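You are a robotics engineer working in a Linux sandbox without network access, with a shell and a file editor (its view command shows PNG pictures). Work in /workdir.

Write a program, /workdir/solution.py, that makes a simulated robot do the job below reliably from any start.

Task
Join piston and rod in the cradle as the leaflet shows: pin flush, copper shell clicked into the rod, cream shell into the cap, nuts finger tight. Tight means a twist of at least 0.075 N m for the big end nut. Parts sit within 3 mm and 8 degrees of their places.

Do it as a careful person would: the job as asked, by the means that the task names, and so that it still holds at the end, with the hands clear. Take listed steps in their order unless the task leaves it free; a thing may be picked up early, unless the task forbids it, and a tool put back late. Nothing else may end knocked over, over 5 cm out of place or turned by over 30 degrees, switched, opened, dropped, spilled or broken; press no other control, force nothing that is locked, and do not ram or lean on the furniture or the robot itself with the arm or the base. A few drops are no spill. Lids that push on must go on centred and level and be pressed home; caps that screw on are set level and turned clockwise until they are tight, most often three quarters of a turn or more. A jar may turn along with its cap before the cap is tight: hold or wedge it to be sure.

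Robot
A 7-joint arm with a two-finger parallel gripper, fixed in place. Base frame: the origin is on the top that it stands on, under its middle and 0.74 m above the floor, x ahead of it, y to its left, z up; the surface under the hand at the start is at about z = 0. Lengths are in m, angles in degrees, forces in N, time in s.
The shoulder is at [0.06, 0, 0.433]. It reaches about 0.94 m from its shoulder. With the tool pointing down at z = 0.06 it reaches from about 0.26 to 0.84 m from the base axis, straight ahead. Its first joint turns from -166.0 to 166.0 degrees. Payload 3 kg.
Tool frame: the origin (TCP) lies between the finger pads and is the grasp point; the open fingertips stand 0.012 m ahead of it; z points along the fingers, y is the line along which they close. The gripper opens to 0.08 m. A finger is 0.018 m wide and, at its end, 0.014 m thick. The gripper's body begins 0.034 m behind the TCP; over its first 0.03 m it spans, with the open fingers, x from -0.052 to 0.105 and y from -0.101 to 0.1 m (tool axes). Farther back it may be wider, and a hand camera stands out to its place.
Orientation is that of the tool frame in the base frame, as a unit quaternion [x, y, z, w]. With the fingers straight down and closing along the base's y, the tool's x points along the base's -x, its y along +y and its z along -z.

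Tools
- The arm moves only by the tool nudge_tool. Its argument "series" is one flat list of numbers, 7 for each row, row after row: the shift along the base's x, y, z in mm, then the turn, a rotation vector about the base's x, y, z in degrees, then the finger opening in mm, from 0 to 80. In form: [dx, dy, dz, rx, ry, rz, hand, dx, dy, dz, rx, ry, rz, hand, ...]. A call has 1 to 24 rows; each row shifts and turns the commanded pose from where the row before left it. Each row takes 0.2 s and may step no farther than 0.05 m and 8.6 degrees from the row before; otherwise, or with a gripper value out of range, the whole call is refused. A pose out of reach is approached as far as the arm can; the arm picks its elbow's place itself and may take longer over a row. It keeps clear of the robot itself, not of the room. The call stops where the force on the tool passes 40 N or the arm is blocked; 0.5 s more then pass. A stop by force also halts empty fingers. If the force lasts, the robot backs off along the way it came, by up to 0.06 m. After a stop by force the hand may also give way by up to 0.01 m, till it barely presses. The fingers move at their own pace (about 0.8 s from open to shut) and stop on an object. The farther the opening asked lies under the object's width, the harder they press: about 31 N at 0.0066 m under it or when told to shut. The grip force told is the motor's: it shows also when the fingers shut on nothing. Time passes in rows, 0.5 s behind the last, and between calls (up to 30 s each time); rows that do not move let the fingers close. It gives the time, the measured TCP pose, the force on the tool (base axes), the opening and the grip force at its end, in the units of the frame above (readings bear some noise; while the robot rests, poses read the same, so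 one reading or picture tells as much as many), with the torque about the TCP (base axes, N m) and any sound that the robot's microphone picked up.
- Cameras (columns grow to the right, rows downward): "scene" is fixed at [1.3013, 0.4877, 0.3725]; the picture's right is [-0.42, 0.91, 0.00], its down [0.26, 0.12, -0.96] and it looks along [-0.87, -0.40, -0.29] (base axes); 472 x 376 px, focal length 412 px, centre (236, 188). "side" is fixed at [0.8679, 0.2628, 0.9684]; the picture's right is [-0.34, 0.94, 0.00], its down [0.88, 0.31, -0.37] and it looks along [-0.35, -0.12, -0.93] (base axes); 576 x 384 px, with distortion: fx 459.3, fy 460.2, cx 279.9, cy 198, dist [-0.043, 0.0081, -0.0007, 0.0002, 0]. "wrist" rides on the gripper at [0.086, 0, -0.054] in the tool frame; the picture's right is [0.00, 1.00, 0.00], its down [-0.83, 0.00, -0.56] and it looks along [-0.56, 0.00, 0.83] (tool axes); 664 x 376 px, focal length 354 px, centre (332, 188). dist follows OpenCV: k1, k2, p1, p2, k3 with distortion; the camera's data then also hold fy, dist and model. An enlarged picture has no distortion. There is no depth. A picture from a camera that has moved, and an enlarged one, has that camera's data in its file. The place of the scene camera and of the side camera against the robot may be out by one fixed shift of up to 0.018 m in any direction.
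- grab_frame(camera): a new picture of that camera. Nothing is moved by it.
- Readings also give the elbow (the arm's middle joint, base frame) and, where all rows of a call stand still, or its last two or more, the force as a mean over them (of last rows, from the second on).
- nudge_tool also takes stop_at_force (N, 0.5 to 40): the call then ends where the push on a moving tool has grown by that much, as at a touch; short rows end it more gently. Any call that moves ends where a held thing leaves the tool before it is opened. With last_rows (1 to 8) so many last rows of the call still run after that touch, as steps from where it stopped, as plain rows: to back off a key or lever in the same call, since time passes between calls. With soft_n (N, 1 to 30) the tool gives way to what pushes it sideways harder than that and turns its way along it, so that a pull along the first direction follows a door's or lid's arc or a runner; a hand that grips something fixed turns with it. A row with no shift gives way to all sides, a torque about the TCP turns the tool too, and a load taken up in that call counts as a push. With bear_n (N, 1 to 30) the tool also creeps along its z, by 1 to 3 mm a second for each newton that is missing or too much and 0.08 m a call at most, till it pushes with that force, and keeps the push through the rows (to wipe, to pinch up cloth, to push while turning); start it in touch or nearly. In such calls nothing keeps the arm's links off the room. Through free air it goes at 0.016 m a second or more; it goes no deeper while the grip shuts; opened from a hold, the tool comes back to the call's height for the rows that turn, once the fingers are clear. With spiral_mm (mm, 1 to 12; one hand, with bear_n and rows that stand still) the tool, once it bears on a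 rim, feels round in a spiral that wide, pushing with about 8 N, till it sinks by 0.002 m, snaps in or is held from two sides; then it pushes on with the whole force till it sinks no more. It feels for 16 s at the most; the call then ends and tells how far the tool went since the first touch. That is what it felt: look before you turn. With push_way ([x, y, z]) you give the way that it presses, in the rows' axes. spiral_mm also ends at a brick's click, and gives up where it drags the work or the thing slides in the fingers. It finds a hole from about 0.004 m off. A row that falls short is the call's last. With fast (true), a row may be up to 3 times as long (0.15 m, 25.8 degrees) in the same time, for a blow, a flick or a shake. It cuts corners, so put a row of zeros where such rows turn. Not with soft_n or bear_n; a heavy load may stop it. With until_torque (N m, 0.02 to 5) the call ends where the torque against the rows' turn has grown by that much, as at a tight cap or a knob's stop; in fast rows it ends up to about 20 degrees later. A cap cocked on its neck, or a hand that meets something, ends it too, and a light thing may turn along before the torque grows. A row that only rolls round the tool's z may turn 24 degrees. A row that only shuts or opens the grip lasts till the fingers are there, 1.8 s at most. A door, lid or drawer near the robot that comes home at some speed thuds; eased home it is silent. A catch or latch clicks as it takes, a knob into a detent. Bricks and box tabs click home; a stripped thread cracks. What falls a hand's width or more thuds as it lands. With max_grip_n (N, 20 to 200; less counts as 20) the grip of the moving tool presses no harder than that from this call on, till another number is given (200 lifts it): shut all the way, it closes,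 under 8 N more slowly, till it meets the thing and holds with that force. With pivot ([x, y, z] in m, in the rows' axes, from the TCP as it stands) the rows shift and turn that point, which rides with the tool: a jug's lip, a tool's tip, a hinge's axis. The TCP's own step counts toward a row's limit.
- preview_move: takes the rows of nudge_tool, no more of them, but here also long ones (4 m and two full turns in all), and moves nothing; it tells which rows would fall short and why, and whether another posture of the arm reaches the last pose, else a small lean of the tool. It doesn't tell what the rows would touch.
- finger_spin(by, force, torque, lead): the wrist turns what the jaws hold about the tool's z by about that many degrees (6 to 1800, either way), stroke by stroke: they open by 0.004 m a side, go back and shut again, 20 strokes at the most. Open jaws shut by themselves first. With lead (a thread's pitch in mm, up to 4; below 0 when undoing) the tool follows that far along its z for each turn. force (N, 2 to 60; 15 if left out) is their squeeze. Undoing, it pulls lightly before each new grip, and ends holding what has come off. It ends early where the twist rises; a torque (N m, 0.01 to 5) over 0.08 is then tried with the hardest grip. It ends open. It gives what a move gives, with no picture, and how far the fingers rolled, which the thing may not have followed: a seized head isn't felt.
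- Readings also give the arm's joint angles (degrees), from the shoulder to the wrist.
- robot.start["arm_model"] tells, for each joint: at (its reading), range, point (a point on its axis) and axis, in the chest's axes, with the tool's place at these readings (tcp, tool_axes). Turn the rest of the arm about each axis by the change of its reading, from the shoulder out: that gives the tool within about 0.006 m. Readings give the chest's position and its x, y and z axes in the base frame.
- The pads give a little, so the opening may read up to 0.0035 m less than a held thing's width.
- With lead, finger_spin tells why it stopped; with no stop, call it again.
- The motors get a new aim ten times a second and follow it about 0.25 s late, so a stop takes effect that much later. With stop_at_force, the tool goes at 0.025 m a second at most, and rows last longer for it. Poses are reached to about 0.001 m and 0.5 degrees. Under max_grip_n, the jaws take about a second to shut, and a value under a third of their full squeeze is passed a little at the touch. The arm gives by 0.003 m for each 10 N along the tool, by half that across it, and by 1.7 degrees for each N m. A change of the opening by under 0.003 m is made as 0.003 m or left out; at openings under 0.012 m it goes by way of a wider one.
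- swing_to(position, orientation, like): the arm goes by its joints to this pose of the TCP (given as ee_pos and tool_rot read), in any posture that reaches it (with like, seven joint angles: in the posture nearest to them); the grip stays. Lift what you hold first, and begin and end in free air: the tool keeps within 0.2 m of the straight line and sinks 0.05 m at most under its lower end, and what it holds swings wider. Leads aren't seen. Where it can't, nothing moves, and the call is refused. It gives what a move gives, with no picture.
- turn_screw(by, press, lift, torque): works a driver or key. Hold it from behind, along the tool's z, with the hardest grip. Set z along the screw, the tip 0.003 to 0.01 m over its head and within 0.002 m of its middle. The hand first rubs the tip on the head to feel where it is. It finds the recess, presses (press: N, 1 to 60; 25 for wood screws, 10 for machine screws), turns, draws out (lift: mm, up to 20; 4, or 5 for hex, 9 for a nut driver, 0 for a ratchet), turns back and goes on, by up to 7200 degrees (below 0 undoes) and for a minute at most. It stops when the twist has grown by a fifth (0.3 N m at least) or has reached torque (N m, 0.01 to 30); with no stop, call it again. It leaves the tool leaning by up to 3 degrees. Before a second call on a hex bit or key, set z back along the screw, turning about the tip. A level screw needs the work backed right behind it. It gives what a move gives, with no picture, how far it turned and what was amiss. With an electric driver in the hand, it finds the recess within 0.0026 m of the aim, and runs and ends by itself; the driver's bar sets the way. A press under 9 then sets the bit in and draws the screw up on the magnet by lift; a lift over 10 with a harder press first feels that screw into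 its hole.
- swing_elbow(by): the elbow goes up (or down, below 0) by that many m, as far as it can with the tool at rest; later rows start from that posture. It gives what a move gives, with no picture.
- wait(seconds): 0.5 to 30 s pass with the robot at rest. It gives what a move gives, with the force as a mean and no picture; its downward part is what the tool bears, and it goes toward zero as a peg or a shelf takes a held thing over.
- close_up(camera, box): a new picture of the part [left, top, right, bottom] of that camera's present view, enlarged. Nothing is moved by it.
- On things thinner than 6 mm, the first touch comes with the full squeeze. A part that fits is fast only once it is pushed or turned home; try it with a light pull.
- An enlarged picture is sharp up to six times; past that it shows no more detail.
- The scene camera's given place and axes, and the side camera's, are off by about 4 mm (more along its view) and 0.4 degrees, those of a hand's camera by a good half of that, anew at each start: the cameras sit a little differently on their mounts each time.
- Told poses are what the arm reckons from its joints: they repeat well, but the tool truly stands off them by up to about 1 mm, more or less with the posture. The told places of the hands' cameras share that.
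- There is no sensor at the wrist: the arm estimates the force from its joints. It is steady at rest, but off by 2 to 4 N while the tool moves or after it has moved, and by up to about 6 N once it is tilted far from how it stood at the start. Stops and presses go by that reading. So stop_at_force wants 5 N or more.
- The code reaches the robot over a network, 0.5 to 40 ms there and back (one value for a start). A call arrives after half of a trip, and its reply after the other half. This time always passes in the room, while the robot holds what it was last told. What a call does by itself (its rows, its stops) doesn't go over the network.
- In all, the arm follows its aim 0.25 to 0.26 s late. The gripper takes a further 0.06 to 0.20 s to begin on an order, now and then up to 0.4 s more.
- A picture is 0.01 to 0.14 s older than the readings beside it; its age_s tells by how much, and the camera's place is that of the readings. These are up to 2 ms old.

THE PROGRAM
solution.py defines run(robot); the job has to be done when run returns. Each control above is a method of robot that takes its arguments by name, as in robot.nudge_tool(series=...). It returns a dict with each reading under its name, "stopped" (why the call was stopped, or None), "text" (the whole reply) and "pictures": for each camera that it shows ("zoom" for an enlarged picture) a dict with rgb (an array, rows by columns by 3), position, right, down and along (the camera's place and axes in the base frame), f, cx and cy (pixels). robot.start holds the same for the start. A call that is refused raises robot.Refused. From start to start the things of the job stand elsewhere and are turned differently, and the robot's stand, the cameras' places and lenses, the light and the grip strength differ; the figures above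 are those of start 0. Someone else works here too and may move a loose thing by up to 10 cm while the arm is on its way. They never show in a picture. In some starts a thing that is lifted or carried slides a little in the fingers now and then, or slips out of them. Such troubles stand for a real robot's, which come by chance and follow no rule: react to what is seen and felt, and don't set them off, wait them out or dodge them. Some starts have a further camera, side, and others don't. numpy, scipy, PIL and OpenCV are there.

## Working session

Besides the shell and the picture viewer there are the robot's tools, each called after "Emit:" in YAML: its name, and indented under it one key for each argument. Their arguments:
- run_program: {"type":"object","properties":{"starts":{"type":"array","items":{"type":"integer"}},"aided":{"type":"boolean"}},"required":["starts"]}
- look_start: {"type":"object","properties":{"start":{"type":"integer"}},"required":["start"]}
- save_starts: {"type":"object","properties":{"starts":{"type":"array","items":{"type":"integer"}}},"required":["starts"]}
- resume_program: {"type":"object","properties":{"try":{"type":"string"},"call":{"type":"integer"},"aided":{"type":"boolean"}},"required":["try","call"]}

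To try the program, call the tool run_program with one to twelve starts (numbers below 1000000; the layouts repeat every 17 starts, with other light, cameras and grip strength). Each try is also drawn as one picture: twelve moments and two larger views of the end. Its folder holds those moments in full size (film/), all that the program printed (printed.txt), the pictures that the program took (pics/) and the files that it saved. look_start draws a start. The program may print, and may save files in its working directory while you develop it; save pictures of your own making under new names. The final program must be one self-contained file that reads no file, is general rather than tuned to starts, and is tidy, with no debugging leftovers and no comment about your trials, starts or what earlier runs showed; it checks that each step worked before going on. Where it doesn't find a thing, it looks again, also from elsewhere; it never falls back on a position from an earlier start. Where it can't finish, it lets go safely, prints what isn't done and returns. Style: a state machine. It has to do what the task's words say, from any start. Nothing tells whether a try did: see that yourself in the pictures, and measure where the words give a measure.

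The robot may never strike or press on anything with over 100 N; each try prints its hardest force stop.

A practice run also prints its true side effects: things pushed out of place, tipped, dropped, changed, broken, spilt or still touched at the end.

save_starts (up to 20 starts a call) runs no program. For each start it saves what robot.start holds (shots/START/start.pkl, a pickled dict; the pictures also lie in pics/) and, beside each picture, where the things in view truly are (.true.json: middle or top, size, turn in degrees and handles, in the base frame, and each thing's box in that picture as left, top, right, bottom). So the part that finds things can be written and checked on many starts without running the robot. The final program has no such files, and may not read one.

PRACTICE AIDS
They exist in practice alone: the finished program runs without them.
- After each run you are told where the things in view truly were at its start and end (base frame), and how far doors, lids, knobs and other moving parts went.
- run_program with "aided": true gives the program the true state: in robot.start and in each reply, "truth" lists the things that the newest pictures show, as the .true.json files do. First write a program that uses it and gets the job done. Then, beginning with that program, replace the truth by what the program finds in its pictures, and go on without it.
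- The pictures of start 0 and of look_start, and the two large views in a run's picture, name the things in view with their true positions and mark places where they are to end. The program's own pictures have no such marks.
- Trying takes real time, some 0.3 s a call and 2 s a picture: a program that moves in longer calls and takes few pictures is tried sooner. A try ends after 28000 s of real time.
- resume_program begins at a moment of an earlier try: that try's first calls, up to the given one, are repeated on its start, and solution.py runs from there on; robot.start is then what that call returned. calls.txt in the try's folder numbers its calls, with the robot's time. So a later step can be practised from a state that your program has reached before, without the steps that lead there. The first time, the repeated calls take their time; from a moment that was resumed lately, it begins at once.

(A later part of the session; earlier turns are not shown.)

```bash
cd /workdir; wc -l src/*.py dev/*.py; cat build.sh
```

```text
   230 src/a_geometry.py
    77 src/b_models.py
   221 src/c_vision.py
   255 src/d_arm.py
   137 src/e_bench.py
   107 src/f_sight.py
   146 src/g_hand.py
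   298 src/h_steps.py
    13 dev/e1.py
    30 dev/e2.py
    31 dev/e3.py
    10 dev/e4.py
    20 dev/e5.py
     8 dev/ed.py
   109 dev/harness.py
    17 dev/lay.py
    44 dev/mo.py
    13 dev/mont.py
    51 dev/pfit.py
    12 dev/r1.py
    10 dev/r2.py
    26 dev/r3.py
     4 dev/r4.py
    13 dev/r5.py
  1471 dev/sol.py
    18 dev/t1.py
    20 dev/t10.py
    10 dev/t11.py
    15 dev/t12.py
    16 dev/t13.py
    11 dev/t14.py
    13 dev/t15.py
    24 dev/t16.py
    16 dev/t2.py
    42 dev/t3.py
    25 dev/t4.py
    15 dev/t5.py
    11 dev/t6.py
    21 dev/t7.py
    12 dev/t8.py
    10 dev/t9.py
   113 dev/vis0.py
  3745 total
#!/bin/bash
cd /workdir
cat src/*.py "$@" > solution.py
cat src/*.py > dev/sol.py
```

```bash
cd /workdir; cat src/a_geometry.py src/b_models.py
```

```text
"""Join a piston and its connecting rod in the cradle, as the leaflet shows.

The parts are found and measured by fitting their outlines to pictures of the hand camera.
A state machine then fetches, fits and checks them one after the other.
Poses are 4 x 4 matrices in m; the dimensions of the parts and of the hand are written in mm.
"""
from dataclasses import dataclass
from itertools import product

import cv2
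import numpy as np
from scipy.spatial.transform import Rotation

MM = 1e-3
EX, EY, EZ = np.eye(3)


# ---------------------------------------------------------------------------------- geometry

def pose(p=(0, 0, 0), R=np.eye(3)):
    T = np.eye(4)
    T[:3, :3], T[:3, 3] = R, p
    return T


def shift(x=0.0, y=0.0, z=0.0):
    """A shift given in mm."""
    return pose(np.array([x, y, z]) * MM)


def turn(x=0.0, y=0.0, z=0.0):
    """A turn given as a rotation vector in degrees."""
    return pose(R=Rotation.from_rotvec([x, y, z], degrees=True).as_matrix())


def twist(v):
    """The pose of a small shift (m) and turn (rad)."""
    return pose(v[:3], Rotation.from_rotvec(v[3:]).as_matrix())


def inverse(T):
    return pose(-T[:3, :3].T @ T[:3, 3], T[:3, :3].T)


def apply(T, X):
    return np.asarray(X) @ T[:3, :3].T + T[:3, 3]


def moved(T, by):
    return pose(T[:3, 3] + by, T[:3, :3])


def unit(v):
    return v / np.linalg.norm(v, axis=-1, keepdims=True)


def angle(a, b):
    return np.degrees(np.arccos(np.clip(unit(a) @ unit(b), -1, 1)))


def apart(A, B):
    """How far two poses differ, in mm and in degrees."""
    rotation = Rotation.from_matrix(A[:3, :3].T @ B[:3, :3])
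    return np.linalg.norm(A[:3, 3] - B[:3, 3]) / MM, np.degrees(rotation.magnitude())


def aligning(a, b):
    """The smallest turn that takes the direction a to b."""
    return pose(R=Rotation.align_vectors([b], [a])[0].as_matrix())


class Boxes:
    """Oriented boxes that stand in for things in collision tests."""

    def __init__(self, spans=()):
        spans = np.reshape(spans, (-1, 3, 2)) * MM
        self.half = (spans[..., 1] - spans[..., 0]) / 2
        self.frames = np.reshape([pose(c) for c in spans.mean(2)], (-1, 4, 4))

    @classmethod
    def of(cls, frames, half):
        boxes = cls()
        boxes.frames, boxes.half = frames, half
        return boxes

    def at(self, T):
        return Boxes.of(T @ self.frames, self.half)

    def grown(self, by):
        return Boxes.of(self.frames, self.half + by * MM)

    def __add__(self, other):
        return Boxes.of(np.concatenate([self.frames, other.frames]), np.concatenate([self.half, other.half]))

    def gap(self, poses, other):
        """For each pose of these boxes, how far (mm, at least) they stay from the other boxes."""
        frames = np.reshape(poses, (-1, 1, 4, 4)) @ self.frames
        back = other.frames[:, :3, :3].transpose(0, 2, 1)
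        R = back @ frames[:, :, None, :3, :3]
        t = (back @ (frames[:, :, None, :3, 3] - other.frames[:, :3, 3])[..., None])[..., 0]
        a, b = np.broadcast_to(self.half[:, None], t.shape), np.broadcast_to(other.half, t.shape)
        gaps = (np.abs(t) - b - (np.abs(R) @ a[..., None])[..., 0]).max(-1)
        near = gaps < 0.04
        R, t, a, b = R[near], t[near], a[near], b[near]
        own = R.transpose(0, 2, 1)
        axes = np.concatenate([own] + [np.cross(own, e) for e in np.eye(3)], 1)
        length = np.linalg.norm(axes, axis=2)
        reach = np.abs(axes @ R) @ a[..., None] + np.abs(axes) @ b[..., None]
        along = (np.abs(axes @ t[..., None]) - reach)[..., 0] / np.maximum(length, 1e-3)
        gaps[near] = np.maximum(gaps[near], np.where(length > 1e-3, along, -1).max(1))
        return gaps.min((1, 2), initial=1.0) / MM

    def block(self, eye, points):
        """Which of the points a box hides from the eye."""
        axes = self.frames[:, :3, :3]
        origin = ((eye - self.frames[:, None, :3, 3]) @ axes)
        way = (points - eye) @ axes + 1e-12
        low, high = (-self.half[:, None] - origin) / way, (self.half[:, None] - origin) / way
        enter, leave = np.minimum(low, high).max(2), np.maximum(low, high).min(2)
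        return ((enter < leave) & (enter < 1) & (leave > 0)).any(0)


def loft(rings, hollow=False):
    """A solid through rings of points; a hollow one leads from the last ring back to the first."""
    rings = np.asarray(rings, float)
    k, n = rings.shape[:2]
    faces = [[i * n + j, i * n + (j + 1) % n, (i + 1) % k * n + (j + 1) % n, (i + 1) % k * n + j]
             for i in range(k if hollow else k - 1) for j in range(n)]
    if not hollow:
        faces += [list(range(n))[::-1], list(range((k - 1) * n, k * n))]
    return rings.reshape(-1, 3) * MM, faces


def prism(outline, z0, z1):
    return loft([[(x, y, z) for x, y in outline] for z in (z0, z1)])


def block(x0, x1, y0, y1, z0, z1):
    return prism([(x0, y0), (x1, y0), (x1, y1), (x0, y1)], z0, z1)


def lathe(profile, hollow=False, n=32):
    a = np.arange(n) * 2 * np.pi / n
    return loft([np.c_[r * np.cos(a), r * np.sin(a), np.full(n, z)] for r, z in profile], hollow)


def tube(r0, r1, z0, z1, n=32):
    return lathe([(r0, z0), (r1, z0), (r1, z1), (r0, z1)], True, n)


def arc(r0, r1, z0, z1, start, end, n=17):
    section = [(r0, z0), (r1, z0), (r1, z1), (r0, z1)]
    return loft([[(r * np.cos(a), r * np.sin(a), z) for r, z in section]
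                 for a in np.radians(np.linspace(start, end, n))])


def rounded_square(half, radius):
    corners = enumerate([(1, 1), (-1, 1), (-1, -1), (1, -1)])
    return [(sx * (half - radius) + radius * np.cos(a), sy * (half - radius) + radius * np.sin(a))
            for q, (sx, sy) in corners for a in np.linspace(q, q + 1, 4) * np.pi / 2]


def put(T, solid):
    return apply(T, solid[0]), solid[1]


def twice(*solids):
    """The solids and their copies, turned half round about z."""
    return [put(turn(z=a), solid) for solid in solids for a in (0, 180)]


class Shape:
    """A thing made of solids, with the outline that it shows to a camera."""

    def __init__(self, solids):
        self.solids = solids
        triangles, edges, normals, first = [], [], [], 0
        for corners, faces in solids:
            areas = np.array([np.cross(corners[f], corners[np.roll(f, -1)]).sum(0) for f in faces])
            outward = int(np.sign(sum(n @ corners[f[0]] for n, f in zip(areas, faces))))
            sides = {}
            for normal, face in zip(outward * unit(areas), faces):
                face = [first + i for i in face]
                triangles += [[face[0], *face[i:i + 2]][::outward] for i in range(1, len(face) - 1)]
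                for ends in zip(face, face[1:] + face[:1]):
                    sides.setdefault(tuple(sorted(ends)), []).append(normal)
            edges += sides
            normals += sides.values()
            first += len(corners)
        self.corners = np.vstack([corners for corners, _ in solids])
        self.triangles, self.edges = self.corners[np.array(triangles)], self.corners[np.array(edges)]
        self.normals = np.array(normals)
        self.sharp = (self.normals[:, 0] * self.normals[:, 1]).sum(1) < 0.8
        self.boxes = Boxes([np.c_[corners.min(0), corners.max(0)] / MM for corners, _ in solids])
        self.middle = (self.corners.min(0) + self.corners.max(0)) / 2
        self.radius = np.linalg.norm(self.corners - self.middle, axis=1).max()
        self.sketches = {}

    def hides(self, eye, points):
        """Which of the points lie behind or inside this shape, seen from the eye."""
        a, b, c = (self.triangles - eye).transpose(1, 0, 2)
        normal = np.cross(b - a, c - a)
        height = (normal * a).sum(1)
        a, b, c, normal, height = (v[height < 0].astype(np.float32) for v in (a, b, c, normal, height))
        rays = (points - eye - 0.3 * MM * unit(points - eye)).astype(np.float32)
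        hit = rays @ normal.T < height
        for p, q in ((a, b), (b, c), (c, a)):
            hit &= rays @ np.cross(p, q).T <= 0
        return hit.any(1)

    def outline(self, eye, count, creases=True):
        """Points on the rims and creases that the eye sees, and the edges' directions there."""
        front = np.einsum('eij,ej->ei', self.normals, eye - self.edges[:, 0]) > 0
        shown = (front[:, 0] != front[:, 1]) | (creases & self.sharp & front.any(1))
        start, end = self.edges[shown].transpose(1, 0, 2)
        sight = unit(start - eye)
        seen_length = np.linalg.norm(np.cross(end - start, sight), axis=1) + 1e-9
        total = np.cumsum(seen_length)
        marks = (np.arange(count) + 0.5) * total[-1] / count
        k = np.searchsorted(total, marks)
        points = end[k] + ((total[k] - marks) / seen_length[k])[:, None] * (start[k] - end[k])
        seen = ~self.hides(eye, points)
        return points[seen], unit(end - start)[k[seen]]

    def sketch(self, eye):
        """A coarse outline, shared by nearby places of the eye."""
        key = tuple(np.round(unit(eye - self.middle) * 7))
        if key not in self.sketches:
            self.sketches[key] = self.outline(self.middle + unit(np.array(key)) * 0.25, 200)
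        return self.sketches[key]


# ------------------------------------------------------------------------------------ models
# The cradle's frame has its origin on the table under the cup, x along the board and y toward
# the post. A part's frame has x along its bore and z upward, as the part sits in the cradle.

BORE = turn(*[120 / np.sqrt(3)] * 3)            # lays a solid of revolution along x
BOARD_TOP, PLATE_TOP, CUP_FLOOR = 12.0, 24.0, 45.8
PIN_HEIGHT, ROD_LENGTH, STUD_Y, STUD_TOP = 25.6, 104.8, 29.5, 134.2
CAP_HEIGHT, NUT_HEIGHT, PIN_LENGTH = 19.6, 13.4, 54.0
ROD_LEAN = 7.0
PISTON_SEAT = shift(z=CUP_FLOOR)
ROD_SEAT = shift(z=CUP_FLOOR + PIN_HEIGHT) @ turn(x=-ROD_LEAN)

CRADLE = Shape([
    loft([[(x, y, z) for x, y in rounded_square(half, 7)] for half, z in [(80, 12), (80, 23.2), (79, 24.2)]]),
    block(-55, 55, -75, -60.8, 24.2, 24.3),
    lathe([(37.8, 45), (37.8, 53.9), (32.9, 53.9), (32, 52), (32, CUP_FLOOR)]),
    block(-11.8, 11.8, 56, 73.6, 24.2, 160.3),
    put(ROD_SEAT, block(-16.9, 16.9, 37.3, 48.3, 83.3, 99)),
    *[put(ROD_SEAT, prism([(s * 10.5, 37.3), (s * 10.5, 31), (s * 12.5, 28.6), (s * 15, 28.6), (s * 16.9, 31),
                           (s * 16.9, 37.3)], 83.3, 99)) for s in (1, -1)]])
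PISTON = Shape([
    lathe([(30.8, 0.5), (30.8, 11.6)]),
    *twice(arc(27.9, 31, 11.6, 47.1, 46, 134, 11),
           put(shift(z=PIN_HEIGHT) @ BORE, tube(8.2, 12.45, 11.3, 26.3)),
           block(18, 20.9, 11, 22, 11.6, 35.6), block(18, 20.9, -22, -11, 11.6, 35.6))])
ROD = Shape([
    put(BORE, tube(8.7, 12.3, -9.85, 9.85)),
    put(BORE, prism([(-8.5, 9), (8.5, 9), (14.45, 81), (-14.45, 81)], -6.5, 6.5)),
    put(shift(z=ROD_LENGTH) @ BORE, arc(21.65, 27.6, -10, 10, 180, 360)),
    *twice(block(-10, 10, 21.8, 36.5, 87.3, ROD_LENGTH),
           put(shift(y=STUD_Y), lathe([(3.7, ROD_LENGTH), (3.7, STUD_TOP - 1), (2.7, STUD_TOP)], n=16)))])
PIN = Shape([put(BORE, tube(4.3, 7.9, -26.8, 26.8))])
SHELL = Shape([put(BORE, arc(19.5, 21.5, -9.82, 9.82, 180, 360))])
CAP = Shape([
    put(BORE, arc(21.65, 27.6, -10, 10, 0, 180)),
    block(-10, 10, -11.9, 11.9, 25, 29.3),
    *twice(block(-10, 10, 21.8, 37.4, 0, CAP_HEIGHT), put(shift(y=STUD_Y), lathe([(4.6, 0), (4.6, CAP_HEIGHT)], n=16)))])
LINED_CAP = Shape(CAP.solids + [put(turn(y=180), solid) for solid in SHELL.solids])
NUT = Shape([lathe([(7.5, -5.7), (7.5, 5.7)], n=6), tube(4.3, 6.3, -NUT_HEIGHT / 2, NUT_HEIGHT / 2, 24)])

# The furniture of the job in the cradle's frame. The leaflet is allowed any place behind the board.
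LEVEL = Boxes([[-1000, 1000, -1000, 1000, -100, 0]])
TABLE = Boxes([[-600, 600, -235, 420, -100, 0]])
BOARD = Boxes([[-310, 310, -170, 130, 0, BOARD_TOP]])
RAILS = Boxes([[-310, -296, -160, 120, 12, 25], [296, 310, -160, 120, 12, 25]])
CHOCKS = Boxes([[215, 245, -4, 3, 12, 17], [215, 245, 17, 24, 12, 17]])
FIXTURE = (Boxes([[-80, 80, -80, 80, 12, 24.5], [-12, 12, 56, 74, 24, 161]])
           + sum((Boxes([[-38, 38, -16, 16, 24, 54]]).at(turn(z=a)) for a in (0, 45, 90, 135)), Boxes())
           + Boxes([[-17, 17, 37.3, 49, 83, 100], [-17, -10.5, 28, 38, 83, 100],
                    [10.5, 17, 28, 38, 83, 100]]).at(ROD_SEAT))
BOLTS = Boxes([[x - 7, x + 7, y - 7, y + 7, 24, 30] for x in (-69, 69) for y in (-69, 69)])
CLUTTER = Boxes([[-500, 500, -250, 150, 0, 90]])       # where parts that are not yet found may stand
LEAFLET = Boxes([[-330, 330, 0, 330, -150, 0]]).at(shift(y=152) @ turn(x=54))

# The robot's stand and column in the base frame, and the hand in the tool's frame.
STAND = Boxes([[-210, 152, -132, 217, 68, 102], [-80, 130, -70, 70, 100, 520], [-200, -120, 150, 230, 100, 1200]])
HAND = Boxes([[-21, 21, -103, 103, -65, -34], [-32, 32, -104, 104, -112, -65], [-54, -30, -17, 17, -83, -42],
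              [72, 108, -20, 20, -86, -48], [28, 80, -10, 10, -104, -74]])
WRIST = sum((Boxes([[-47, 47, -33, 33, -290, -110]]).at(turn(z=a)) for a in (0, 90)),
            Boxes([[-42, 42, -95, 108, -152, -110]]))
MOUNT = shift(85.7, 0, -54.8) @ turn(y=-34.24) @ turn(z=90)


def fingers(opening):
    """The boxes of both fingers at an opening in mm."""
    parts = [(6, 14.2, 8, 12), (8.9, 14.2, -5.5, 9.5), (10.5, 19, -14, -5.5), (10.5, 25, -34, -14)]
    finger = Boxes([[-half, half, opening / 2, opening / 2 + thick, z0, z1] for half, thick, z0, z1 in parts])
    return finger + finger.at(turn(z=180))


def fingertips(opening):
    """The shape of both fingertips, which tells where the camera sits on its mount."""
    side = [(8.8, -5.5), (8.8, 8.6), (7.9, 10.5), (6, 11.8), (-6, 11.8), (-7.9, 10.5), (-8.8, 8.6), (-8.8, -5.5)]
    return Shape(twice(*[loft([[(x, opening / 2 + y, z) for x, z in side] for y in ends])
                         for ends in [(0, 9.3), (9.3, 14.2)]]))
```

```bash
cd /workdir; cat src/c_vision.py src/d_arm.py
```

```text
# ------------------------------------------------------------------------------------ vision

class View:
    """A picture with its camera's pose and the edges that it shows."""
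    BINS = 12

    def __init__(self, picture, correction=np.eye(4)):
        axes = np.c_[picture['right'], picture['down'], picture['along']]
        self.told = pose(picture['position'], Rotation.from_matrix(axes).as_matrix())
        self.pose = self.told @ correction
        self.f, self.centre = picture['f'], np.array([picture['cx'], picture['cy']]) - 0.5
        self.rgb = np.asarray(picture['rgb'])
        self.size = np.array(self.rgb.shape[1::-1])
        self.tone = cv2.GaussianBlur(np.log(self.rgb.astype(np.float32) + 20), (0, 0), 1.0)
        self.hand = Boxes()
        dx, dy = (cv2.Sobel(self.tone, cv2.CV_32F, *order) / 8 for order in ((1, 0), (0, 1)))
        channel = np.argmax(dx ** 2 + dy ** 2, 2)[..., None]
        dx, dy = (np.take_along_axis(d, channel, 2)[..., 0] for d in (dx, dy))
        self.slope = np.hypot(dx, dy)
        self.noise = max(float(np.median(self.slope)), 0.003)
        self.edges = cv2.Canny(np.int16(dx * 1e4), np.int16(dy * 1e4), self.noise * 2.5e4,
                               self.noise * 4.5e4, L2gradient=True) > 0
        facing = np.arctan2(dy, dx)
        self.distance = np.array([
            cv2.distanceTransform(np.uint8(~self.edges | (np.abs(np.sin(facing - a)) > 0.3)), cv2.DIST_L2, 3)
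            for a in np.arange(self.BINS) * np.pi / self.BINS])

    @property
    def eye(self):
        return self.pose[:3, 3]

    def project(self, points):
        local = (points - self.eye) @ self.pose[:3, :3]
        return self.centre + self.f * local[..., :2] / np.maximum(local[..., 2:], 1e-3)

    def on_plane(self, pixels, height):
        """Where the rays of some pixels meet a level plane."""
        flat = (np.asarray(pixels) - self.centre) / self.f
        rays = np.concatenate([flat, np.ones_like(flat[..., :1])], -1) @ self.pose[:3, :3].T
        return self.eye + rays * (height - self.eye[2]) / np.minimum(rays[..., 2:], -1e-3)

    def scale(self, point):
        """Pixels for each mm at a point."""
        return self.f * MM / max((point - self.eye) @ self.pose[:3, 2], 0.02)

    def inside(self, pixels):
        return ((pixels > 3) & (pixels < self.size - 4)).all(-1)

    def trace(self, points, directions):
        """The pixels of points on edges, and the edges' normals in the picture."""
        pixels = self.project(points)
        along = self.project(points + 1e-4 * directions) - pixels
        return pixels, unit(along[:, ::-1] * [1, -1] + 1e-12)

    def bins(self, normals):
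        return np.round(np.arctan2(normals[:, 1], normals[:, 0]) * self.BINS / np.pi).astype(int) % self.BINS

    def visible(self, shape, T, others=(), count=500, creases=True):
        """The outline of a shape, in its own frame, as far as nothing hides it in this view."""
        points, directions = shape.outline(apply(inverse(T), self.eye), count, creases)
        world = apply(T, points)
        seen = self.inside(self.project(world)) & ~self.hand.at(self.pose).block(self.eye, world)
        for other, place in others:
            back = inverse(place)
            seen &= ~other.hides(apply(back, self.eye), apply(back, world))
        return points[seen], directions[seen]

    def search(self, pixels, normals, reach):
        """How far along its normal the likeliest edge lies from each pixel, and how clear it is."""
        steps = np.arange(-int(2 * reach) - 3, int(2 * reach) + 4)
        profile = 0
        for aside in (-1.5, 0, 1.5):
            start = pixels + aside * normals[:, ::-1] * [1, -1]
            at = (start[:, None] + steps[:, None] * normals[:, None]).astype(np.float32)
            profile = profile + cv2.remap(self.tone, at, None, cv2.INTER_LINEAR, None, cv2.BORDER_REPLICATE) / 3
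        slope = np.abs(profile[:, 2:] - profile[:, :-2]).max(2) / 2
        before, here, after = slope[:, :-2], slope[:, 1:-1], slope[:, 2:]
        clarity = np.clip((here / self.noise - 2) / 6, 0, 1) * ((here > before) & (here >= after))
        offset = steps[2:-2] + 0.5 * (before - after) / np.minimum(before - 2 * here + after, -1e-9)
        likely = np.sqrt(clarity) * here ** 0.25 * np.exp(-0.5 * (steps[2:-2] / reach) ** 2)
        best = np.arange(len(pixels)), likely.argmax(1)
        return np.where(clarity[best] > 0, offset[best], 0), clarity[best]


def agreement(shape, T, views, others=()):
    """The share of a shape's visible outline that lies on edges of the pictures."""
    found = []
    for view in views:
        points, directions = view.visible(shape, T, others)
        pixels, normals = view.trace(apply(T, points), directions @ T[:3, :3].T)
        x, y = np.round(pixels).astype(int).T
        slack = max(1.5, 0.35 * view.scale(apply(T, shape.middle)))
        found += list(view.distance[view.bins(normals), y, x] <= slack)
    return np.sum(found) / max(len(found), 60 * len(views))


def edge_equations(view, T, outline, reach):
    """Weighted equations for the twist of a pose that brings an outline onto a picture's edges."""
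    points, directions = outline
    world = apply(T, points)
    pixels, normals = view.trace(world, directions @ T[:3, :3].T)
    scale = view.scale(world.mean(0))
    reach = max(reach * scale, 1.5)
    offset, clarity = view.search(pixels, normals, reach)
    local = (world - view.eye) @ view.pose[:3, :3]
    pull = np.c_[normals, -(normals * local[:, :2]).sum(1) / local[:, 2]] * view.f / local[:, 2:]
    pull = pull @ view.pose[:3, :3].T
    weight = np.sqrt(clarity) / (1 + (offset / (0.6 * reach)) ** 2) / (1.0 + 0.3 * scale + 0.3 * reach)
    return world, pull * weight[:, None], offset * weight


def twist_rows(T, world, pull):
    """How a twist of the frame T moves points along their pull."""
    pull, arm = pull @ T[:3, :3], (world - T[:3, 3]) @ T[:3, :3]
    return np.c_[pull, np.cross(arm, pull)]


def spread(mm, degrees):
    """Standard deviations of a twist."""
    return np.r_[np.broadcast_to(mm, 3) * MM, np.radians(np.broadcast_to(degrees, 3))]


def refine(shape, T, views, doubt, reaches=(2, 1.2, 0.7, 0.4, 0.25), others=(), anchors=(), sway=0.3, about=None):
    """Fit the pose of a shape to pictures, from a guess with the given doubt about a frame of the shape.

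    Each view may stand off its pose by about sway mm; anchors, things with known poses, tell how.
    Returns the pose; the views' poses are corrected in place.
    """
    deviation = np.r_[doubt, np.full(3 * len(views), sway * MM + 1e-9)]
    about = pose(shape.middle) if about is None else about
    state, guess, eyes = np.zeros(len(deviation)), T, [view.eye.copy() for view in views]
    for reach in reaches:
        things = [(shape, T), *anchors]
        outlines = [[view.visible(*thing, [*others, *things[:k], *things[k + 1:]], creases=reach < 0.8)
                     for k, thing in enumerate(things)] for view in views]
        for _ in range(2):
            normal, right = np.diag(deviation ** -2), -state / deviation ** 2
            for i, view in enumerate(views):
                for k, outline in enumerate(outlines[i]):
                    if len(outline[0]) < 8:
                        continue
                    place = things[k][1] if k else T
                    world, pull, offset = edge_equations(view, place, outline, min(reach, 1.0) if k else reach)
                    rows = np.zeros((len(pull), len(state)))
                    rows[:, 6 + 3 * i:9 + 3 * i] = -pull
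                    if k == 0:
                        rows[:, :6] = twist_rows(T @ about, world, pull)
                    normal, right = normal + rows.T @ rows, right + rows.T @ offset
            state = state + np.linalg.solve(normal, right)
            T = guess @ about @ twist(state[:6]) @ inverse(about)
            for i, view in enumerate(views):
                view.pose = pose(eyes[i] + state[6 + 3 * i:9 + 3 * i], view.pose[:3, :3])
    return T


def match(shape, guesses, view, radius, slack, level=True):
    """Slide each guessed pose over the picture by up to radius mm, on its level or across the view.

    Returns pairs of score and pose, the best first.
    """
    scale = view.scale(apply(guesses[0], shape.middle))
    slack = max(slack * scale, 1.5)
    stride, span = max(int(slack), 1), int(radius * scale)
    steps = np.arange(-(span // stride), span // stride + 1) * stride
    pad = span + 1
    merit = np.pad(np.uint8(255 * np.exp(-0.5 * (view.distance / slack) ** 2)), [(0, 0), (pad, pad), (pad, pad)])
    slides = (steps[:, None] * merit.shape[2] + steps).ravel()
    results = []
    for T in guesses:
        eye = apply(inverse(T), view.eye)
        points, directions = shape.sketch(eye) if len(guesses) > 80 else view.visible(shape, T, count=300)
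        pixels, normals = view.trace(apply(T, points), directions @ T[:3, :3].T)
        seen = view.inside(pixels)
        x, y = np.round(pixels[seen]).astype(int).T + pad
        cells = np.ravel_multi_index((view.bins(normals[seen]), y, x), merit.shape)
        scores = merit.ravel()[cells[:, None] + slides].sum(0) / (255 * max(seen.sum(), 0.7 * len(seen), 60))
        slide = steps[list(divmod(scores.argmax(), len(steps)))][::-1]
        middle = apply(T, shape.middle)
        if level:
            found = view.on_plane(view.project(middle) + slide, middle[2])
        else:
            found = middle + view.pose[:3, :2] @ slide * MM / view.scale(middle)
        results.append((scores.max(), moved(T, found - middle)))
    return sorted(results, key=lambda result: -result[0])


def calibrate(cradle, views, finger_view, tips):
    """Fit the camera's error on its mount and the cradle's pose to pictures of the cradle and the fingertips."""
    finger_view.pose = finger_view.told = MOUNT
    finger_view.hand = Boxes()
    sights = [(finger_view, tips, np.eye(4))] + [(view, CRADLE, cradle) for view in views]
    slides = [T[:3, 3] - match(shape, [T], view, 14, 1.0, level=False)[0][1][:3, 3] for view, shape, T in sights]
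    state = np.r_[np.zeros(12), np.ravel(slides)]
    deviation = np.r_[spread(3, 0.25), spread([20, 20, 1], [0.03, 0.03, 5]),
                      np.repeat([0.02] + [0.5] * len(views), 3) * MM]
    for reach in (1.5, 1.5, 1.5, 1, 1, 1, 0.7, 0.5, 0.3, 0.3):
        correction, place = twist(state[:6]), cradle @ twist(state[6:12])
        normal, right = np.diag(deviation ** -2), -state / deviation ** 2
        for i, (view, shape, T) in enumerate(sights):
            own, T = slice(12 + 3 * i, 15 + 3 * i), place if i else T
            view.pose = moved(view.told @ correction, state[own])
            world, pull, offset = edge_equations(view, T, view.visible(shape, T, (), 900, reach < 0.8), reach)
            rows = np.zeros((len(pull), len(state)))
            rows[:, :6], rows[:, own] = -twist_rows(view.pose, world, pull), -pull
            if i:
                rows[:, 6:12] = twist_rows(T, world, pull)
            normal, right = normal + rows.T @ rows, right + rows.T @ offset
        state = state + np.linalg.solve(normal, right)
    return twist(state[:6]), cradle @ twist(state[6:12])


def green_spots(view, count=3):
    """The places at the height of the cradle's plate that are greenest against their surroundings."""
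    green = view.tone[..., 1] - view.tone[..., 0]
    width = 50 * view.scale(view.on_plane(view.centre, 0))
    contrast = cv2.GaussianBlur(green, (0, 0), width) - cv2.GaussianBlur(green, (0, 0), 2 * width)
    rows, columns = np.nonzero(contrast == cv2.dilate(contrast, np.ones((31, 31))))
    best = np.argsort(-contrast[rows, columns])[:count]
    return view.on_plane(np.c_[columns, rows][best], PLATE_TOP * MM) * [1, 1, 0]


# --------------------------------------------------------------------------------------- arm

class Setback(Exception):
    """A step did not work out and has to be looked at again."""


class Kinematics:
    """The arm's geometry, for choosing postures before it moves."""
    READY = np.radians([0, 10, 0, 125, 0, 55, -45])

    def __init__(self, start):
        model, chest = start['arm_model'], np.array(start['chest position'])
        self.rest, self.limits = np.radians(model['at']), np.radians(model['range'])
        self.points, self.axes = np.array(model['point']) + chest, unit(np.array(model['axis']))
        self.tool = pose(np.array(model['tcp']) + chest,
                         Rotation.from_matrix(np.transpose(model['tool_axes'])).as_matrix())
        self.limits = self.limits + np.radians([3, -3])
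        self.limits[1, 0] = np.radians(-60)
        self.limits[2] = np.radians([-75, 75])
        self.limits[3, 0] = np.radians(30)
        elbow, wrist = self.points[3], self.points[5]
        along = unit(wrist - elbow)
        across = unit(self.axes[5] - along * (along @ self.axes[5]))
        forearm = pose(wrist, np.c_[np.cross(across, along), across, along])
        self.forearm = Boxes([[-55, 55, -60, 125, -200, 50], [-65, 65, -65, 65, -400, -200]]).at(forearm)

    def chain(self, q):
        """The motion of each link away from the rest posture, for an array of postures."""
        links, T = [], np.eye(4)
        for angles, axis, point in zip((q - self.rest).T, self.axes, self.points):
            K = np.cross(np.eye(3), axis)
            joint = np.tile(np.eye(4), (len(q), 1, 1))
            joint[:, :3, :3] += np.sin(angles)[:, None, None] * K + (1 - np.cos(angles))[:, None, None] * K @ K
            joint[:, :3, 3] = point - joint[:, :3, :3] @ point
            T = T @ joint
            links.append(T)
        return np.stack(links, 1)

    def tools(self, q):
        return self.chain(np.asarray(q))[:, -1] @ self.tool

    def strain(self, q):
        """How awkward postures are: near a limit, with the elbow aside or the wrist straight."""
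        room = np.degrees(np.minimum(q - self.limits[:, 0], self.limits[:, 1] - q))
        return (2 * np.exp(-room / [10, 10, 10, 5, 10, 10, 12]).sum(1) + 0.5 * q[:, 2] ** 2 + 0.05 * q[:, 4] ** 2
                + np.exp(-(q[:, 5] + np.radians(10)).clip(0) / 0.3))

    def solve(self, targets, q, ease=0.15):
        """Postures that reach the targets, starting from q, and which of them do."""
        targets, q = np.reshape(targets, (-1, 4, 4)), np.array(q, float).reshape(-1, 7)
        for round_ in range(45):
            links = self.chain(q)
            tool = links[:, -1] @ self.tool
            spin = Rotation.from_matrix(targets[:, :3, :3] @ tool[:, :3, :3].transpose(0, 2, 1)).as_rotvec()
            error = np.c_[targets[:, :3, 3] - tool[:, :3, 3], 0.3 * spin]
            axes = (links[..., :3, :3] @ self.axes[..., None])[..., 0]
            points = (links[..., :3, :3] @ self.points[..., None])[..., 0] + links[..., :3, 3]
            J = np.concatenate([np.cross(axes, tool[:, None, :3, 3] - points), 0.3 * axes], 2)
            relief = np.zeros_like(q)
            if round_ < 35:
                base = self.strain(q)
                relief = ease * np.transpose([(base - self.strain(q + 1e-3 * e)) / 1e-3 for e in np.eye(7)])
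                relief = relief.clip(-0.2, 0.2)
            rest = error - (relief[:, None] @ J)[:, 0]
            step = relief + (J @ np.linalg.solve(J.transpose(0, 2, 1) @ J + 3e-4 * np.eye(6), rest[..., None]))[..., 0]
            q = np.clip(q + step / np.maximum(np.abs(step).max(1, keepdims=True) / 0.4, 1), *self.limits.T)
        return q, np.linalg.norm(error, axis=1) < 1 * MM

    def postures(self, targets, obstacles):
        """The least awkward clear posture for each target, and its strain (infinite if there is none)."""
        targets = np.reshape(targets, (-1, 4, 4))
        wrists = np.radians([(0, -150), (0, 30), (90, -120), (-90, -120), (90, 0), (-90, 60)])
        seeds = np.tile(self.READY, (len(targets), len(wrists), 1))
        seeds[..., 0] = np.arctan2(targets[:, 1, 3], targets[:, 0, 3] - self.points[0, 0])[:, None]
        seeds[..., [4, 6]] = wrists
        q, reached = self.solve(np.repeat(targets, len(wrists), 0), seeds)
        reached[reached] = self.clear(q[reached], obstacles, 10)
        strain = np.where(reached, self.strain(q), np.inf).reshape(len(targets), -1)
        best = np.arange(len(targets)), strain.argmin(1)
        return q.reshape(seeds.shape)[best], strain[best]

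    def clear(self, q, obstacles, margin=0):
        """Whether the forearm keeps off the obstacles and the hand off the forearm."""
        if not len(q):
            return np.zeros(0, bool)
        links = self.chain(q)
        hand = np.linalg.inv(links[:, 4]) @ links[:, 6] @ self.tool
        return (self.forearm.gap(links[:, 4], obstacles) > margin) & (HAND.gap(hand, self.forearm) > margin)


class Arm:
    """The robot's moves and pictures, in poses."""

    def __init__(self, robot):
        self.robot = robot
        self.kinematics = Kinematics(robot.start)
        self.lens = robot.start['pictures']['wrist']
        self.correction = np.eye(4)
        self.grip = 80.0
        self.sounds = ''
        self.read(robot.start)
        self.aim = self.pose

    def read(self, reply):
        self.reply = reply
        self.pose = pose(reply['ee_pos'], Rotation.from_quat(reply['tool_rot']).as_matrix())
        self.q = np.radians(reply['joint angles'])
        self.opening = reply['opening'] / MM
        self.force = np.array(reply['force'])
        self.sounds += ''.join(line for line in reply['text'].splitlines() if line.startswith('heard'))
        return reply

    def call(self, name, **arguments):
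        try:
            return self.read(getattr(self.robot, name)(**arguments))
        except self.robot.Refused as refusal:
            raise Setback(f'{name} was refused: {refusal}')

    def go(self, *targets, step=20, slack=6, **options):
        """Move straight through the targets, by step mm a row; returns whether nothing stopped the arm."""
        rows, corners = [], [self.aim, *targets]
        for last, target in zip(corners, targets):
            way = (target[:3, 3] - last[:3, 3]) / MM
            spin = Rotation.from_matrix(target[:3, :3] @ last[:3, :3].T).as_rotvec(degrees=True)
            count = int(max(np.linalg.norm(way) / step, np.linalg.norm(spin) / 6)) + 1
            rows += [[*way / count, *spin / count, self.grip]] * count
        for first in range(0, len(rows), 24):
            self.call('nudge_tool', series=np.ravel(rows[first:first + 24]).tolist(), **options)
            if self.reply['stopped']:
                break
        arrived = not self.reply['stopped'] and apart(self.pose, targets[-1])[0] < slack
        self.aim = targets[-1] if arrived else self.pose
        if len(targets) == 1 and 'line' in (self.reply['stopped'] or ''):
            along = unit(way + 1e-9)
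            self.aim = moved(corners[0], along * (along @ (self.pose - corners[0])[:3, 3]))
        return arrived

    def glide(self, *targets, **options):
        """Move straight through what should be free air."""
        arrived = self.go(*targets, **options)
        if not self.reply['stopped'] and apart(self.pose, targets[-1])[0] > 0.9:
            self.aim = self.pose
            arrived = self.go(targets[-1], **options)
        if not arrived:
            raise Setback(f'the arm was held up: {self.reply["stopped"]}')

    def press(self, target, force):
        """Touch what lies on the way to a target and push it straight on, until it snaps or bears the force."""
        along, unloaded = unit((target - self.aim)[:3, 3]), self.force
        self.sounds = ''
        self.go(target, step=2, stop_at_force=5)
        for _ in range(16):
            load = self.force - unloaded
            print('press', (self.pose - target)[:3, 3] / MM, load, self.sounds)
            if self.sounds or -load @ along > force:
                break
            aside = load - along * (load @ along)
            if not self.go(moved(self.aim, (2 * along + 0.15 * aside) * MM), slack=30):
                break

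    def set_grip(self, opening, **options):
        self.grip = float(np.clip(opening, 0, 80))
        self.call('nudge_tool', series=[0, 0, 0, 0, 0, 0, self.grip], **options)

    def swing(self, target, q):
        self.call('swing_to', position=target[:3, 3].tolist(), like=np.degrees(q).tolist(),
                  orientation=Rotation.from_matrix(target[:3, :3]).as_quat().tolist())
        arrived = not self.reply['stopped'] and apart(self.pose, target)[0] < 6
        self.aim = target if arrived else self.pose
        if not arrived:
            raise Setback(f'the arm was held up: {self.reply["stopped"]}')

    def route(self, goal, obstacles, load):
        """The postures along the lowest clear way to a goal posture: up, across and down."""
        arm = self.kinematics
        body = HAND + WRIST + fingers(self.opening) + load
        ends = arm.tools([self.q, goal])
        end_gaps = body.gap(ends, obstacles)
        for margin, backward, height in product((25, 10, 4), (0, 0.05), (0, 0.1, 0.15, 0.2, 0.25, 0.3, 0.36, 0.43)):
            lifted = [T @ pose([0, 0, -backward]) for T in ends]
            lifted = [moved(T, EZ * max(height - T[2, 3], 0)) for T in lifted]
            vias, reached = arm.solve(lifted, [self.q, goal], ease=0.03 if height else 0)
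            stops = [self.q]
            for q in [*vias[reached], goal]:
                bend = np.abs((q - stops[-1]) * [1, 1, 1, 1, 0.7, 0.7, 0.3]).max()
                stops += list(np.linspace(stops[-1], q, int(np.ceil(bend / 0.8 - 0.02)) + 1)[1:])
            way = np.vstack([goal] + [np.linspace(a, b, int(np.abs(b - a).max() / 0.04) + 2)
                                      for a, b in zip(stops, stops[1:])])
            tools = arm.tools(way)
            travelled = np.linalg.norm(tools[:, None, :3, 3] - ends[:, :3, 3], axis=2) / MM
            needed = np.minimum(end_gaps - 1 + 0.1 * travelled, margin).min(1)
            if (body.gap(tools, obstacles) > needed).all() and arm.clear(way[travelled.min(1) > 15], obstacles).all():
                return stops[1:-1]
        raise Setback('there is no clear way for the arm')

    def travel(self, target, goal, obstacles, load=Boxes()):
        """Take the tool, and the load that it holds, to a pose and posture without touching anything."""
        for q in self.route(goal, obstacles, load):
            self.swing(self.kinematics.tools([q])[0], q)
        self.swing(target, goal)

    def travel_to_best(self, targets, costs, obstacles):
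        """Go to the cheapest of some poses that the arm can reach; returns its index."""
        targets, costs = np.array(targets), np.array(costs, float)
        costs[(HAND + WRIST + fingers(self.opening)).gap(targets, obstacles) < 12] = np.inf
        short = np.argsort(costs)[:min(np.isfinite(costs).sum(), 200)]
        if len(short):
            q, strain = self.kinematics.postures(targets[short], obstacles)
            total = costs[short] + strain + 0.25 * np.abs((q - self.q) * [1, 1, 1, 1, 1, 1, 0.5]).sum(1)
            for k in np.argsort(total)[:min(np.isfinite(total).sum(), 3)]:
                try:
                    self.travel(targets[short[k]], q[k], obstacles)
                    return short[k]
                except Setback:
                    if self.reply['stopped']:
                        raise
        raise Setback('the arm cannot get to a place to look from')

    @property
    def mount(self):
        return MOUNT @ self.correction

    def enlarged(self, box):
        return self.robot.close_up(camera='wrist', box=[int(edge) for edge in box])['pictures']['zoom']

    def view(self, picture):
        view = View(picture, self.correction)
        view.tool = self.pose
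        view.hand = fingers(self.opening).grown(0.4).at(inverse(self.mount))
        return view

    def picture(self, middle=None, radius=0.0):
        """A view of the hand camera, enlarged on a sphere if one is given."""
        lens, size = self.lens, np.array(self.lens['rgb'].shape[1::-1])
        if middle is not None:
            local = apply(inverse(self.pose @ self.mount), middle)
            half = size / 2 * max(2 * lens['f'] * radius / max(local[2], 0.02) / size[1], 1 / 6)
            if half[0] < 0.45 * size[0]:
                centre = [lens['cx'], lens['cy']] + lens['f'] * local[:2] / max(local[2], 0.02)
                centre = np.clip(centre, half, size - half)
                return self.view(self.enlarged(np.round(np.r_[centre - half, centre + half])))
        return self.view(self.robot.grab_frame(camera='wrist')['pictures']['wrist'])

    def mosaic(self):
        """The camera's whole view, put together from its four enlarged quarters."""
        height, width = np.array(self.lens['rgb'].shape[:2]) // 2
        tiles = [[self.enlarged([x, y, x + width, y + height]) for x in (0, width)] for y in (0, height)]
        return self.view({**tiles[0][0], 'rgb': np.vstack([np.hstack([tile['rgb'] for tile in row]) for row in tiles])})

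    def camera_at(self, target, distance, heading, dip):
        """The tool's pose that points the camera at a target, along a heading and downward by dip degrees."""
        camera = pose(target) @ turn(z=heading) @ turn(y=90 + dip) @ turn(z=90) @ shift(z=-distance)
        return camera @ inverse(self.mount)
```

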